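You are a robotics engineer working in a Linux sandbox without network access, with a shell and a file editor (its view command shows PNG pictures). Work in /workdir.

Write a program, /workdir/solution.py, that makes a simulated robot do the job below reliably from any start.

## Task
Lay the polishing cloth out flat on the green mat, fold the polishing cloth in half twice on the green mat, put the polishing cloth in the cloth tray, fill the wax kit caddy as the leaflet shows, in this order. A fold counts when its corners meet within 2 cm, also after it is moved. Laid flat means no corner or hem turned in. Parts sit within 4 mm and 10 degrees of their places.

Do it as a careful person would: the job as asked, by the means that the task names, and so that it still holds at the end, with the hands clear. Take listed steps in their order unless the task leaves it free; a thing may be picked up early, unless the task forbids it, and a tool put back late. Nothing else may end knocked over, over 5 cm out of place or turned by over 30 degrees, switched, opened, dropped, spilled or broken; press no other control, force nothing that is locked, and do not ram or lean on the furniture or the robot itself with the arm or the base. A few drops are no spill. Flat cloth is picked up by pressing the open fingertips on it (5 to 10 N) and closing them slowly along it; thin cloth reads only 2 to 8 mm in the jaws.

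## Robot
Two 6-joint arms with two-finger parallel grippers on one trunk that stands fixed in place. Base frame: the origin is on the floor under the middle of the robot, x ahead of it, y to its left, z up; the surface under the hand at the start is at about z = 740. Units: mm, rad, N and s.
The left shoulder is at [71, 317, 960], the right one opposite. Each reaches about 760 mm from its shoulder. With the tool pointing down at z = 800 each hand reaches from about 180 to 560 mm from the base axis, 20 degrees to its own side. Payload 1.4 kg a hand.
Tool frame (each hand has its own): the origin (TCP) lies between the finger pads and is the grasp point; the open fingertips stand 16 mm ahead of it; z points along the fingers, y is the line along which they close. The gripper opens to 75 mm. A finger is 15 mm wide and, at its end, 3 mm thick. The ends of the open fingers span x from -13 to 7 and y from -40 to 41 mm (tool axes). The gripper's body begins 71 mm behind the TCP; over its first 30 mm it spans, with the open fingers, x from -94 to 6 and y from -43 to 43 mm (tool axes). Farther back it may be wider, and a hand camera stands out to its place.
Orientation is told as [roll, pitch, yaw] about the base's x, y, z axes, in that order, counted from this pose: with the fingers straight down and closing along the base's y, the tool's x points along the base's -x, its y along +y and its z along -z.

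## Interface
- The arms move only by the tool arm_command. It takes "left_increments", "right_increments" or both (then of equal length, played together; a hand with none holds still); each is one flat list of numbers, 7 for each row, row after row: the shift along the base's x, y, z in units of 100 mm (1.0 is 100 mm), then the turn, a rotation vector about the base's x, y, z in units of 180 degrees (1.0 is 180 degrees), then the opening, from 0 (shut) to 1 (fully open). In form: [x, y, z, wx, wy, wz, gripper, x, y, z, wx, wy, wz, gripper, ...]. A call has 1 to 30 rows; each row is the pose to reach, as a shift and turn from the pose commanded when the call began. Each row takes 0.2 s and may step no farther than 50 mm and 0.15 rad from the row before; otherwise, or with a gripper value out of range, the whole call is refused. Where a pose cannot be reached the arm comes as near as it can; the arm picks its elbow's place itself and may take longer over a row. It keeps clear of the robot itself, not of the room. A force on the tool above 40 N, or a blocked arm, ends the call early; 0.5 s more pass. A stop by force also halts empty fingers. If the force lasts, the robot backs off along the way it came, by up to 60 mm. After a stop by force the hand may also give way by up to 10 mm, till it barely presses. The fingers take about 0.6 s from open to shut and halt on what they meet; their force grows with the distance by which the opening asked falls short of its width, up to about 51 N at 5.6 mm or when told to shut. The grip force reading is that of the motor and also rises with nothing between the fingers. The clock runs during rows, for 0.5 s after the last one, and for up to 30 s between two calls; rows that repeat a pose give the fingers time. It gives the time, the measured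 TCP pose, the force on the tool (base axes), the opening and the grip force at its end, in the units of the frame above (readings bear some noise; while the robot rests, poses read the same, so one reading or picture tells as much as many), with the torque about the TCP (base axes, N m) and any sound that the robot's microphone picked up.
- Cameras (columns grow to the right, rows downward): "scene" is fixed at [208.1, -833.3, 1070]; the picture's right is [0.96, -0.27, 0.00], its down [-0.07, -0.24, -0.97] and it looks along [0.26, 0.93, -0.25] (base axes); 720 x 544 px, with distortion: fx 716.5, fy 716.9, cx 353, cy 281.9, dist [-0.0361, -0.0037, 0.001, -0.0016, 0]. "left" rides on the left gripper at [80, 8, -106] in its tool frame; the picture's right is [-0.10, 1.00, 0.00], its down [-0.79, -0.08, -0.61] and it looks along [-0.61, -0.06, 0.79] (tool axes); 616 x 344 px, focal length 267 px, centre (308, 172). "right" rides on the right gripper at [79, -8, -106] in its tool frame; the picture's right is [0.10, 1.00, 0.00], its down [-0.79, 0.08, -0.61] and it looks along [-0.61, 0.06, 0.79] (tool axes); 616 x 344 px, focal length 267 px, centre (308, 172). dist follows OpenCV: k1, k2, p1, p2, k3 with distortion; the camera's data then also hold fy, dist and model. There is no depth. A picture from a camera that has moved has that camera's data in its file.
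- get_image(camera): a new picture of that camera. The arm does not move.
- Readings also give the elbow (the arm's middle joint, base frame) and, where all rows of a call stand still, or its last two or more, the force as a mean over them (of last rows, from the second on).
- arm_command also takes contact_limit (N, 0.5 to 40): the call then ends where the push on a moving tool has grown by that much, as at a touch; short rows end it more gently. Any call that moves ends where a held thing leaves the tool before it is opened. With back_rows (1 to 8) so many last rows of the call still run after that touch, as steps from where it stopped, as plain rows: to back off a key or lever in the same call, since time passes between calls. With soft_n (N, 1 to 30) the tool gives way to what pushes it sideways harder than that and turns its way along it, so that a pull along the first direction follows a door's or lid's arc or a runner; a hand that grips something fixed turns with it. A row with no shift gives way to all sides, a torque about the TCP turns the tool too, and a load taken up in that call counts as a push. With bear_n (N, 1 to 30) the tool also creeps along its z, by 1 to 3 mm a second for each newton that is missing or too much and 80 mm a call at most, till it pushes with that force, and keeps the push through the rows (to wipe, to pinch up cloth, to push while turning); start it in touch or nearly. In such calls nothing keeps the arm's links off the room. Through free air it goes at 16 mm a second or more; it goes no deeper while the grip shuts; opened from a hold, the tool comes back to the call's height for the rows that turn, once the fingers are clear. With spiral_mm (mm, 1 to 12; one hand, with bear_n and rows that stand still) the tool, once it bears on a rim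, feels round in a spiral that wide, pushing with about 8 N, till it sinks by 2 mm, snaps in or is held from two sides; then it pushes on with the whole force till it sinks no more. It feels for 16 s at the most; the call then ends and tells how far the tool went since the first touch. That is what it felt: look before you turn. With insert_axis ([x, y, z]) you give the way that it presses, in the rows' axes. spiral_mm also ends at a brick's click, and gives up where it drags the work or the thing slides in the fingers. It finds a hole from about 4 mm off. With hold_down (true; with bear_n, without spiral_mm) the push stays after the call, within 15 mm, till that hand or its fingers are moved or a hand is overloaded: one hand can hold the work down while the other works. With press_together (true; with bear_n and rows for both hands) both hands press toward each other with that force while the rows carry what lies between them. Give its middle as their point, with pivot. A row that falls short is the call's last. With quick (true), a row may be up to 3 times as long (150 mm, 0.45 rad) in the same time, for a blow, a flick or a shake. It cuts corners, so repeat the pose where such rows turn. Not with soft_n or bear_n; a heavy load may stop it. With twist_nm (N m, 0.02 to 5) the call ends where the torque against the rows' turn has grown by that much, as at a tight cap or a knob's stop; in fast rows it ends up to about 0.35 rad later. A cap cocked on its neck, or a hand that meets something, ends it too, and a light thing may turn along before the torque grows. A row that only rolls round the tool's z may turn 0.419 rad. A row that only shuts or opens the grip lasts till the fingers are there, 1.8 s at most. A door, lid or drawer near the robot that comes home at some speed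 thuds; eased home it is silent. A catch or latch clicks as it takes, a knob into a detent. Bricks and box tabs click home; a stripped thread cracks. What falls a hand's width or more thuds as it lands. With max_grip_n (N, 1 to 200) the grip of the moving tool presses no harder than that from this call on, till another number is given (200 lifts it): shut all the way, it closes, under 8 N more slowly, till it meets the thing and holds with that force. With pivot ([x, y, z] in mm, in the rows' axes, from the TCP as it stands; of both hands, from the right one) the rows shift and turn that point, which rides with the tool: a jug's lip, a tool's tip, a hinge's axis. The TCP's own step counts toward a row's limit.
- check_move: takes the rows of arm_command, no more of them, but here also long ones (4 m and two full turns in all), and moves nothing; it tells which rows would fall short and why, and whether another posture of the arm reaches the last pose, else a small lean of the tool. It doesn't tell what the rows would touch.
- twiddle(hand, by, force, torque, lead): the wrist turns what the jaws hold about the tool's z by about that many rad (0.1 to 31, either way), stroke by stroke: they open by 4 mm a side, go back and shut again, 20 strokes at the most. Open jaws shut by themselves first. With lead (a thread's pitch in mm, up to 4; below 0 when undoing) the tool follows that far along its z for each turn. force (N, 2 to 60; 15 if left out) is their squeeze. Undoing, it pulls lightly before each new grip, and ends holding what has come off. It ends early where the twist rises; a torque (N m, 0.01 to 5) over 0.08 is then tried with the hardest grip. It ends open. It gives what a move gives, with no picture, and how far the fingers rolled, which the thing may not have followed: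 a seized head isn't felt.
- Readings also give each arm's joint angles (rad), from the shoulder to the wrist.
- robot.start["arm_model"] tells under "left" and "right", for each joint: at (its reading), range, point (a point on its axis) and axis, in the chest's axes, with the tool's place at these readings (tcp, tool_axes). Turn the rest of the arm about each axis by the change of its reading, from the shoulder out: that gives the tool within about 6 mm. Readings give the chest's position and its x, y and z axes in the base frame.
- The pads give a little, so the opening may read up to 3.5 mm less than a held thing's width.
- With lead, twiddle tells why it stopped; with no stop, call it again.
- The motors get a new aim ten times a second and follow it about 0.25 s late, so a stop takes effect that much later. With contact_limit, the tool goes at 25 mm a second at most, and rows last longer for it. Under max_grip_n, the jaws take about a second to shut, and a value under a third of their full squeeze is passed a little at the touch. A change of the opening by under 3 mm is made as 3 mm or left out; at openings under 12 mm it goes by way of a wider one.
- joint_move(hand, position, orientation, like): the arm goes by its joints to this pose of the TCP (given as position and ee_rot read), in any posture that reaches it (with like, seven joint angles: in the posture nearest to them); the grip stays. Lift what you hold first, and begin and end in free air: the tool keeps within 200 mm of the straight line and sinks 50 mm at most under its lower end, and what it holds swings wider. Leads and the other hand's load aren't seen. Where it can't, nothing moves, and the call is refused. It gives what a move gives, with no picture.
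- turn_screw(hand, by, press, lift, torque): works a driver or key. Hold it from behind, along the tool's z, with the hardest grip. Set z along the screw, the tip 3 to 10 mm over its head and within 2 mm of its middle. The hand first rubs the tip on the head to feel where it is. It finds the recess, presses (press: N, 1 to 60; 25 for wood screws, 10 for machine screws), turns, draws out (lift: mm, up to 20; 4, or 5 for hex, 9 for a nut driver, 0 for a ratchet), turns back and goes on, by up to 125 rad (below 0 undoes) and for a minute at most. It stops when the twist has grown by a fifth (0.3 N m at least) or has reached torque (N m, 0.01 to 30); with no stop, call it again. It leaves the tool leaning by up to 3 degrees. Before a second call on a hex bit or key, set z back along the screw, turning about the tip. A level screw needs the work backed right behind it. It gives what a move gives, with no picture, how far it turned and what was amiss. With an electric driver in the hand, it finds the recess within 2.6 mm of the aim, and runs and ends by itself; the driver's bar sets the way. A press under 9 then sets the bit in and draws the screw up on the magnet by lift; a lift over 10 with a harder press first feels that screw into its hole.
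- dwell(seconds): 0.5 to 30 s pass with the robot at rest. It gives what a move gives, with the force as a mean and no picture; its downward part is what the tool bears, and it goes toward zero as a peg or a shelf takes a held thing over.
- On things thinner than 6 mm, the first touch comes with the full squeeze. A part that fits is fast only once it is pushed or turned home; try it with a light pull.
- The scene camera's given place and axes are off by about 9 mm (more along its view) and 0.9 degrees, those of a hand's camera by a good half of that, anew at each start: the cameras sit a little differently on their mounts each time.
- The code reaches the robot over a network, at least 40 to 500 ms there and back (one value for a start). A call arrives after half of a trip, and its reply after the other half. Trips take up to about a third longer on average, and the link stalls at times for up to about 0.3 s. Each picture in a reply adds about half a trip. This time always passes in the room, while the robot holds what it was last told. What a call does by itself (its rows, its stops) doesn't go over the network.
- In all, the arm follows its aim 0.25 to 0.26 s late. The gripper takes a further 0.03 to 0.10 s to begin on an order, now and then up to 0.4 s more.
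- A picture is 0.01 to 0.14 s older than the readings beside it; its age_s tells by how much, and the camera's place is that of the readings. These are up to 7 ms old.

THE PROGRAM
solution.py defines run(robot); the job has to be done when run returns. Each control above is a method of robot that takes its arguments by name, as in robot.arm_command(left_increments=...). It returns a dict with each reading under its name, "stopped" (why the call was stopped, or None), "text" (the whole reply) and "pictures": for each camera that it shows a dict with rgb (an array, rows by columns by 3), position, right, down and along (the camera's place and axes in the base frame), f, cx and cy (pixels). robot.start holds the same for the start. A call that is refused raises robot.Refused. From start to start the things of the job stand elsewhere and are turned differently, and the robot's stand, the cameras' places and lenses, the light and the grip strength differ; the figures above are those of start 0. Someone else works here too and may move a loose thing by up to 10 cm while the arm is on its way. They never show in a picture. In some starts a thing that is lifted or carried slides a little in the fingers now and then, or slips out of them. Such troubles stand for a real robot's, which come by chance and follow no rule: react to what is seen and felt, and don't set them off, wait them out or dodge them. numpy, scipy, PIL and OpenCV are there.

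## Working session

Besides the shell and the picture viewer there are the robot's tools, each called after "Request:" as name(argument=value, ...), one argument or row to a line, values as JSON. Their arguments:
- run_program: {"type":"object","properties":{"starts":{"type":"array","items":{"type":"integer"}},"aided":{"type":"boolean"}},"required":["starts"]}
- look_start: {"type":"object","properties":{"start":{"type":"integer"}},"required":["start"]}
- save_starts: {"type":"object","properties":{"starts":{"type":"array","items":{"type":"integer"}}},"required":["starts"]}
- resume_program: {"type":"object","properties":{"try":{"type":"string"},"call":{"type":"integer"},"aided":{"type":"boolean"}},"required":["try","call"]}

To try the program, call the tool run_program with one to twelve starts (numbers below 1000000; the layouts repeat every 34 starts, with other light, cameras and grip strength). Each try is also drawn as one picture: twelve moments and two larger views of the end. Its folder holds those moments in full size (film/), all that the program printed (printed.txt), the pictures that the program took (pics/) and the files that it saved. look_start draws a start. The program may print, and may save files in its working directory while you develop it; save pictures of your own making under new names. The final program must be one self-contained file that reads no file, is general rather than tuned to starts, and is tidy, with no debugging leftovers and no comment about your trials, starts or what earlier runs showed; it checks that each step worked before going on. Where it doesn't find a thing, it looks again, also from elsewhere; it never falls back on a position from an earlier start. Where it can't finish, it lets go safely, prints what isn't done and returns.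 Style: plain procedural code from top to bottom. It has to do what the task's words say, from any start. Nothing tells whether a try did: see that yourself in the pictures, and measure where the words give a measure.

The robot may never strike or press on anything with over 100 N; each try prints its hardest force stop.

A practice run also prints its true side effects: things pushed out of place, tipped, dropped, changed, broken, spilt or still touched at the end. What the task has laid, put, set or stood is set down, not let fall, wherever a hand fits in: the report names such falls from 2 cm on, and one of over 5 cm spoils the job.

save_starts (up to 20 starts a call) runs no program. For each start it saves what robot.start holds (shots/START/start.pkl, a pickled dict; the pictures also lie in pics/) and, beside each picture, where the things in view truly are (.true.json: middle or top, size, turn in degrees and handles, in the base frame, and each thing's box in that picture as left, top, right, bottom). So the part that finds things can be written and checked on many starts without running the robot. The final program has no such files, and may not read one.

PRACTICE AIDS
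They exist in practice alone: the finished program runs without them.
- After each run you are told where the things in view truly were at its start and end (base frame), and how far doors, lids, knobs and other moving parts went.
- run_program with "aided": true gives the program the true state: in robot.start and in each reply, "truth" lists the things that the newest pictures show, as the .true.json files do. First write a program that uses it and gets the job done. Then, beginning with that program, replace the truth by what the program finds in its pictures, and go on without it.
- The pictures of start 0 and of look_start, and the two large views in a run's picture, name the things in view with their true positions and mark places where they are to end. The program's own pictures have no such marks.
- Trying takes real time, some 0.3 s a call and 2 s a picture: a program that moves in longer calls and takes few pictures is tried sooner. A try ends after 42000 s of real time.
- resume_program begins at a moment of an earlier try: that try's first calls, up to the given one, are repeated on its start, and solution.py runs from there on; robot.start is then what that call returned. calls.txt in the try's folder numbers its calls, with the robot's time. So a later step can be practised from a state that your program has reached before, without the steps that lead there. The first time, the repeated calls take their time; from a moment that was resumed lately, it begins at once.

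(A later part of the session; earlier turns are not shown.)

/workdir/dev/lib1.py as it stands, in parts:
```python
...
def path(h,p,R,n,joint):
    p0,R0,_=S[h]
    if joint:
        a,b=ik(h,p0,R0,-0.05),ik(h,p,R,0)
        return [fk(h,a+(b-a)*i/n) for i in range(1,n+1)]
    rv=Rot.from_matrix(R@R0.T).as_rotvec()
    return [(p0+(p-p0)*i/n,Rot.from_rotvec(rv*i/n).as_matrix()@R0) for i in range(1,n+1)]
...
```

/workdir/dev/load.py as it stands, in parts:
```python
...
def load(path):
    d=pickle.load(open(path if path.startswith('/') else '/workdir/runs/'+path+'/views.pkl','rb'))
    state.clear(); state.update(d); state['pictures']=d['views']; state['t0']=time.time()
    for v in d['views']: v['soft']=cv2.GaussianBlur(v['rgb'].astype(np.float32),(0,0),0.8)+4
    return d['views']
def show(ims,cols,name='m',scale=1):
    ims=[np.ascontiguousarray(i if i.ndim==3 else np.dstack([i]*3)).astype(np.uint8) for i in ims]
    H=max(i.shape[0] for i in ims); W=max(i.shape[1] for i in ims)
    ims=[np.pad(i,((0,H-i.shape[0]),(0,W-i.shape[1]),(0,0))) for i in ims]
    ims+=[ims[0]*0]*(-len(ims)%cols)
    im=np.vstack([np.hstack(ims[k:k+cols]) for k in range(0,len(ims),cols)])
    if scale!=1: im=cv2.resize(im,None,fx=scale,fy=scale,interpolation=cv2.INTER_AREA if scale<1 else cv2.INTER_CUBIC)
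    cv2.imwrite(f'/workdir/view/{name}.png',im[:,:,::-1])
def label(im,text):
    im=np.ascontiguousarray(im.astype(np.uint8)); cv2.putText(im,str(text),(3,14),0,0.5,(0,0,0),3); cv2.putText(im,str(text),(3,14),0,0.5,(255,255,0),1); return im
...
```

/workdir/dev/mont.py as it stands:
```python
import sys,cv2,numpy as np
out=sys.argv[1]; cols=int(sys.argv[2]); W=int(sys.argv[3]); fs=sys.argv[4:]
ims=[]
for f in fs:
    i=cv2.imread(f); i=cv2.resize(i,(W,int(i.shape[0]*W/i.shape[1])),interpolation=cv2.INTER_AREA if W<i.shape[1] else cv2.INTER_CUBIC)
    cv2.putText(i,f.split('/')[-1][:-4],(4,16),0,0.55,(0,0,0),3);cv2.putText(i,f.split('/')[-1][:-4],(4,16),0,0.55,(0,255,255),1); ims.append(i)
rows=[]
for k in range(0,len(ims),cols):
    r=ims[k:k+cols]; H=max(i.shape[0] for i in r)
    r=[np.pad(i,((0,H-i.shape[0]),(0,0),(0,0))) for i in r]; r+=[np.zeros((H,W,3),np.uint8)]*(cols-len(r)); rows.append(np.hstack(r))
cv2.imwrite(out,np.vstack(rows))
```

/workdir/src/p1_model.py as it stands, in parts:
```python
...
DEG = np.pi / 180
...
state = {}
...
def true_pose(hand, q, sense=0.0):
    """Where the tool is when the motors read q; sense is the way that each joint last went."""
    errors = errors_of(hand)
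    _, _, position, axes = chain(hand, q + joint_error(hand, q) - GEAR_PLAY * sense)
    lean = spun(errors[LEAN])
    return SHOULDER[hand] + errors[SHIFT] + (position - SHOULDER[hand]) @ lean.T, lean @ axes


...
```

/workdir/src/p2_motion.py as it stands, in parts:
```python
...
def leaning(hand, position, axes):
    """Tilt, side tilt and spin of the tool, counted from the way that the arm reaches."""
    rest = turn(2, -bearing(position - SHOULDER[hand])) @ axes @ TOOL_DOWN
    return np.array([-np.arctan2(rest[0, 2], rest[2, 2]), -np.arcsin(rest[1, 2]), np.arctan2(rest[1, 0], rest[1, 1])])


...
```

View /workdir/view/m.png

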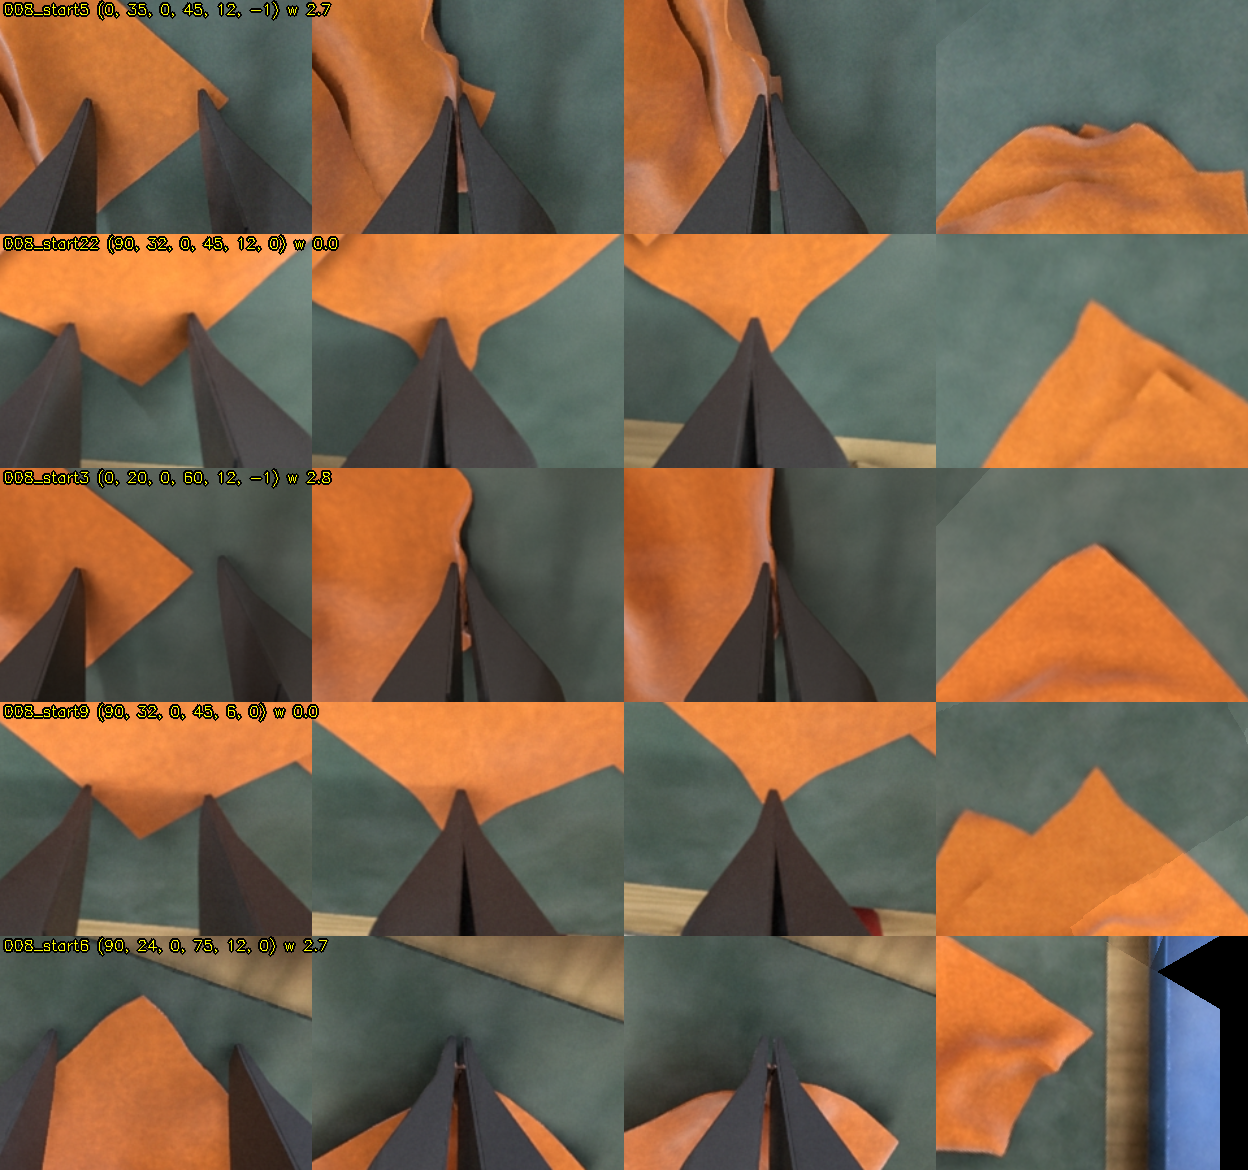

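View /workdir/view/m2.png

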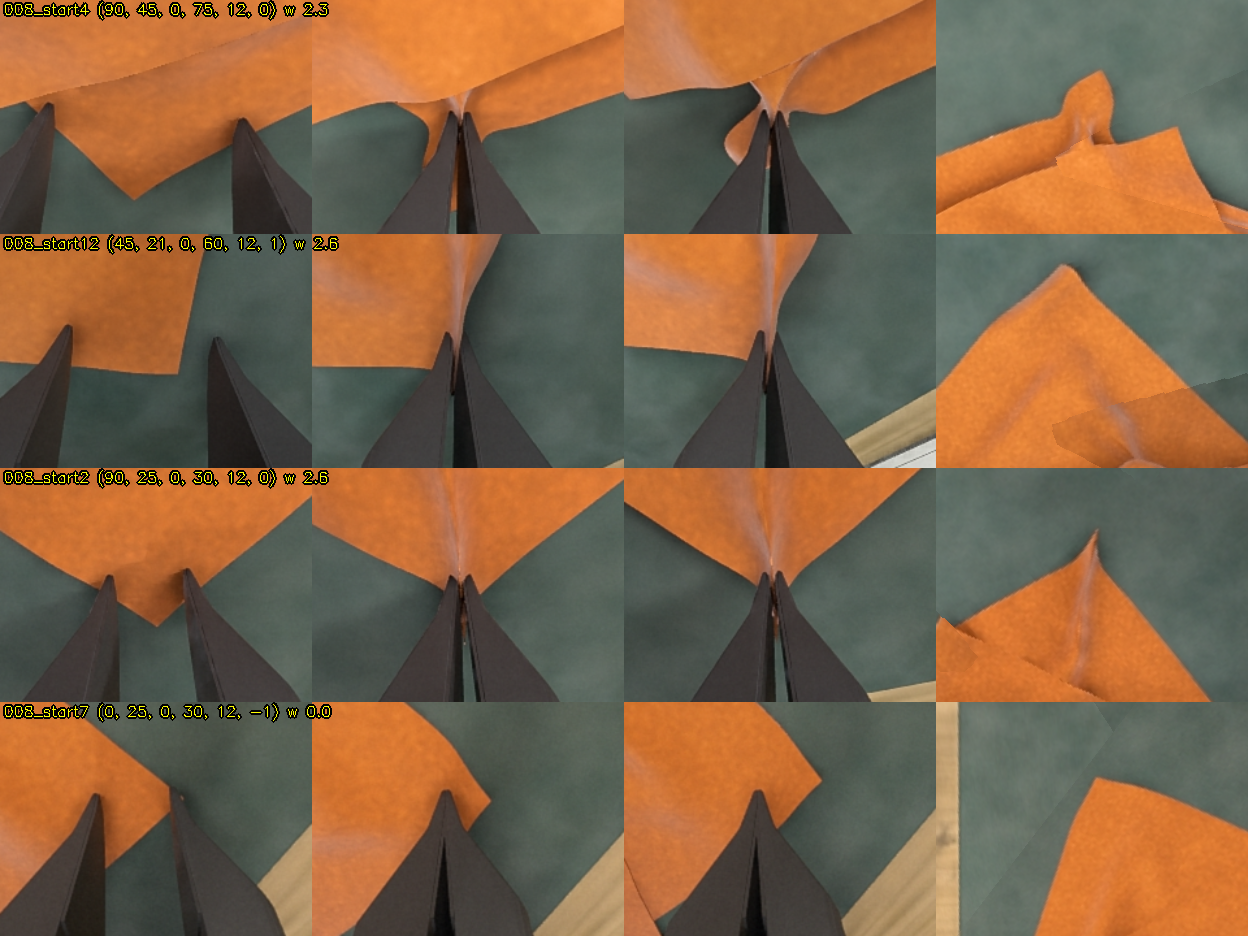

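```bash
cd /workdir/dev && cat > v5.py <<'E'
from load import *
ims=[];ok=0;n=0;good=[]
for p in sorted(glob.glob(f'/workdir/runs/{sys.argv[1]}_start*/views.pkl')):
    V=load(p)
    for i,v in enumerate(V):
        if v.get('tag')=='lifted':
            b=[u for u in V[:i] if u.get('tag')=='pinch' and u['hand']==v['hand']][-1]
            c=[u for u in V[:i] if u.get('tag')=='shut' and u['hand']==v['hand']][-1]
            t=leaning(b['hand'],*true_pose(b['hand'],b['q']))
            pair=np.hstack([b['rgb'][80:230,210:420],c['rgb'][80:230,210:420]])
            n+=1
            (ims if v['opening']<0.6 else good).append(label(pair,p.split('/')[-2][4:]+' #%d t%d w%.1f'%(b['number'],t[0]/DEG,v['opening'])))
print(n,len(ims)); show(ims[:24],3); show([g for g in good][::5][:24],3,'m2')
E
python3 v5.py 008
```

```text
152 21
```

View /workdir/view/m.png

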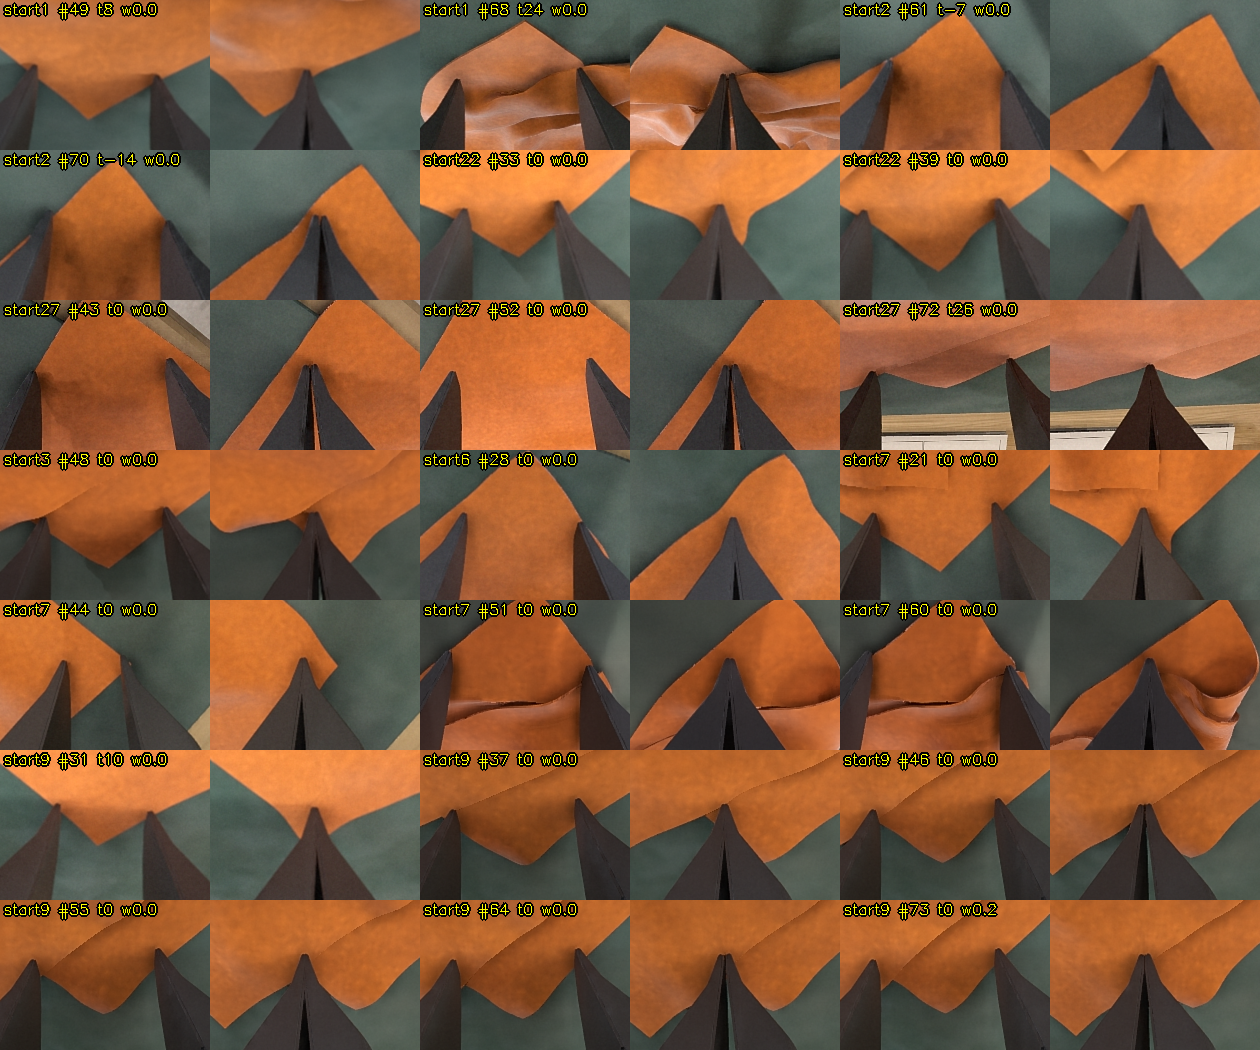

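```bash
cd /workdir/dev && ls ../runs/008_start27/pics | head -60 | tr '\n' ' '; cat > v7.py <<'E'
# scene pictures taken at 'hanging'/'held' moments
from load import *
import json,re
ims=[]
for a in sys.argv[2:]:
    s,k=a.split(':')
    d=f'/workdir/runs/{sys.argv[1]}_start{s}'
    load(d+'/views.pkl')
    files=sorted(glob.glob(d+'/pics/*scene*.*g'))
    print(s,[os.path.basename(f) for f in files],[t[1][:2] for t in state['truths']])
E
python3 v7.py 008 27:1 3:1
```

```text
000_left.json 000_left.png 000_right.json 000_right.png 000_scene.json 000_scene.png 001_left.json 001_left.png 002_right.json 002_right.png 004_right.json 004_right.png 008_right.json 008_right.png 010_right.json 010_right.png 013_right.json 013_right.png 015_right.json 015_right.png 018_left.json 018_left.png 020_left.json 020_left.png 023_left.json 023_left.png 025_left.json 025_left.png 031_right.json 031_right.png 033_right.json 033_right.png 036_right.json 036_right.png 037_left.json 037_left.png 043_right.json 043_right.png 046_right.json 046_right.png 048_right.json 048_right.png 051_scene.json 051_scene.png 057_right.json 057_right.png 060_right.json 060_right.png 063_right.json 063_right.png 064_left.json 064_left.png 071_left.json 071_left.png 072_right.json 072_right.png 075_left.json 075_left.png 076_right.json 076_right.png 27 ['000_scene.png', '051_scene.png', '082_scene.png', '084_scene.png', '115_scene.png', '117_scene.png', '197_scene.png', '199_scene.png'] ['su', 'ha', 'su', 'ha', 'he', 'su', 'ha', 'he', 'su', 'su', 'su', 'ha', 'he', 'su']
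3 ['000_scene.png', '049_scene.png', '081_scene.png', '083_scene.png', '135_scene.png', '137_scene.png', '192_scene.png', '194_scene.png', '223_scene.png', '225_scene.png', '250_scene.png'] ['su', 'ha', 'su', 'ha', 'he', 'su', 'ha', 'he', 'su', 'su', 'ha', 'he', 'su', 'ha', 'he', 'su', 'ha']
```

```bash
cd /workdir && python3 dev/mont.py view/m.png 3 540 runs/008_start27/pics/{082,115,117,197}_scene.png runs/008_start3/pics/{081,192,194,223,225}_scene.png
```

```text
(no output)
```

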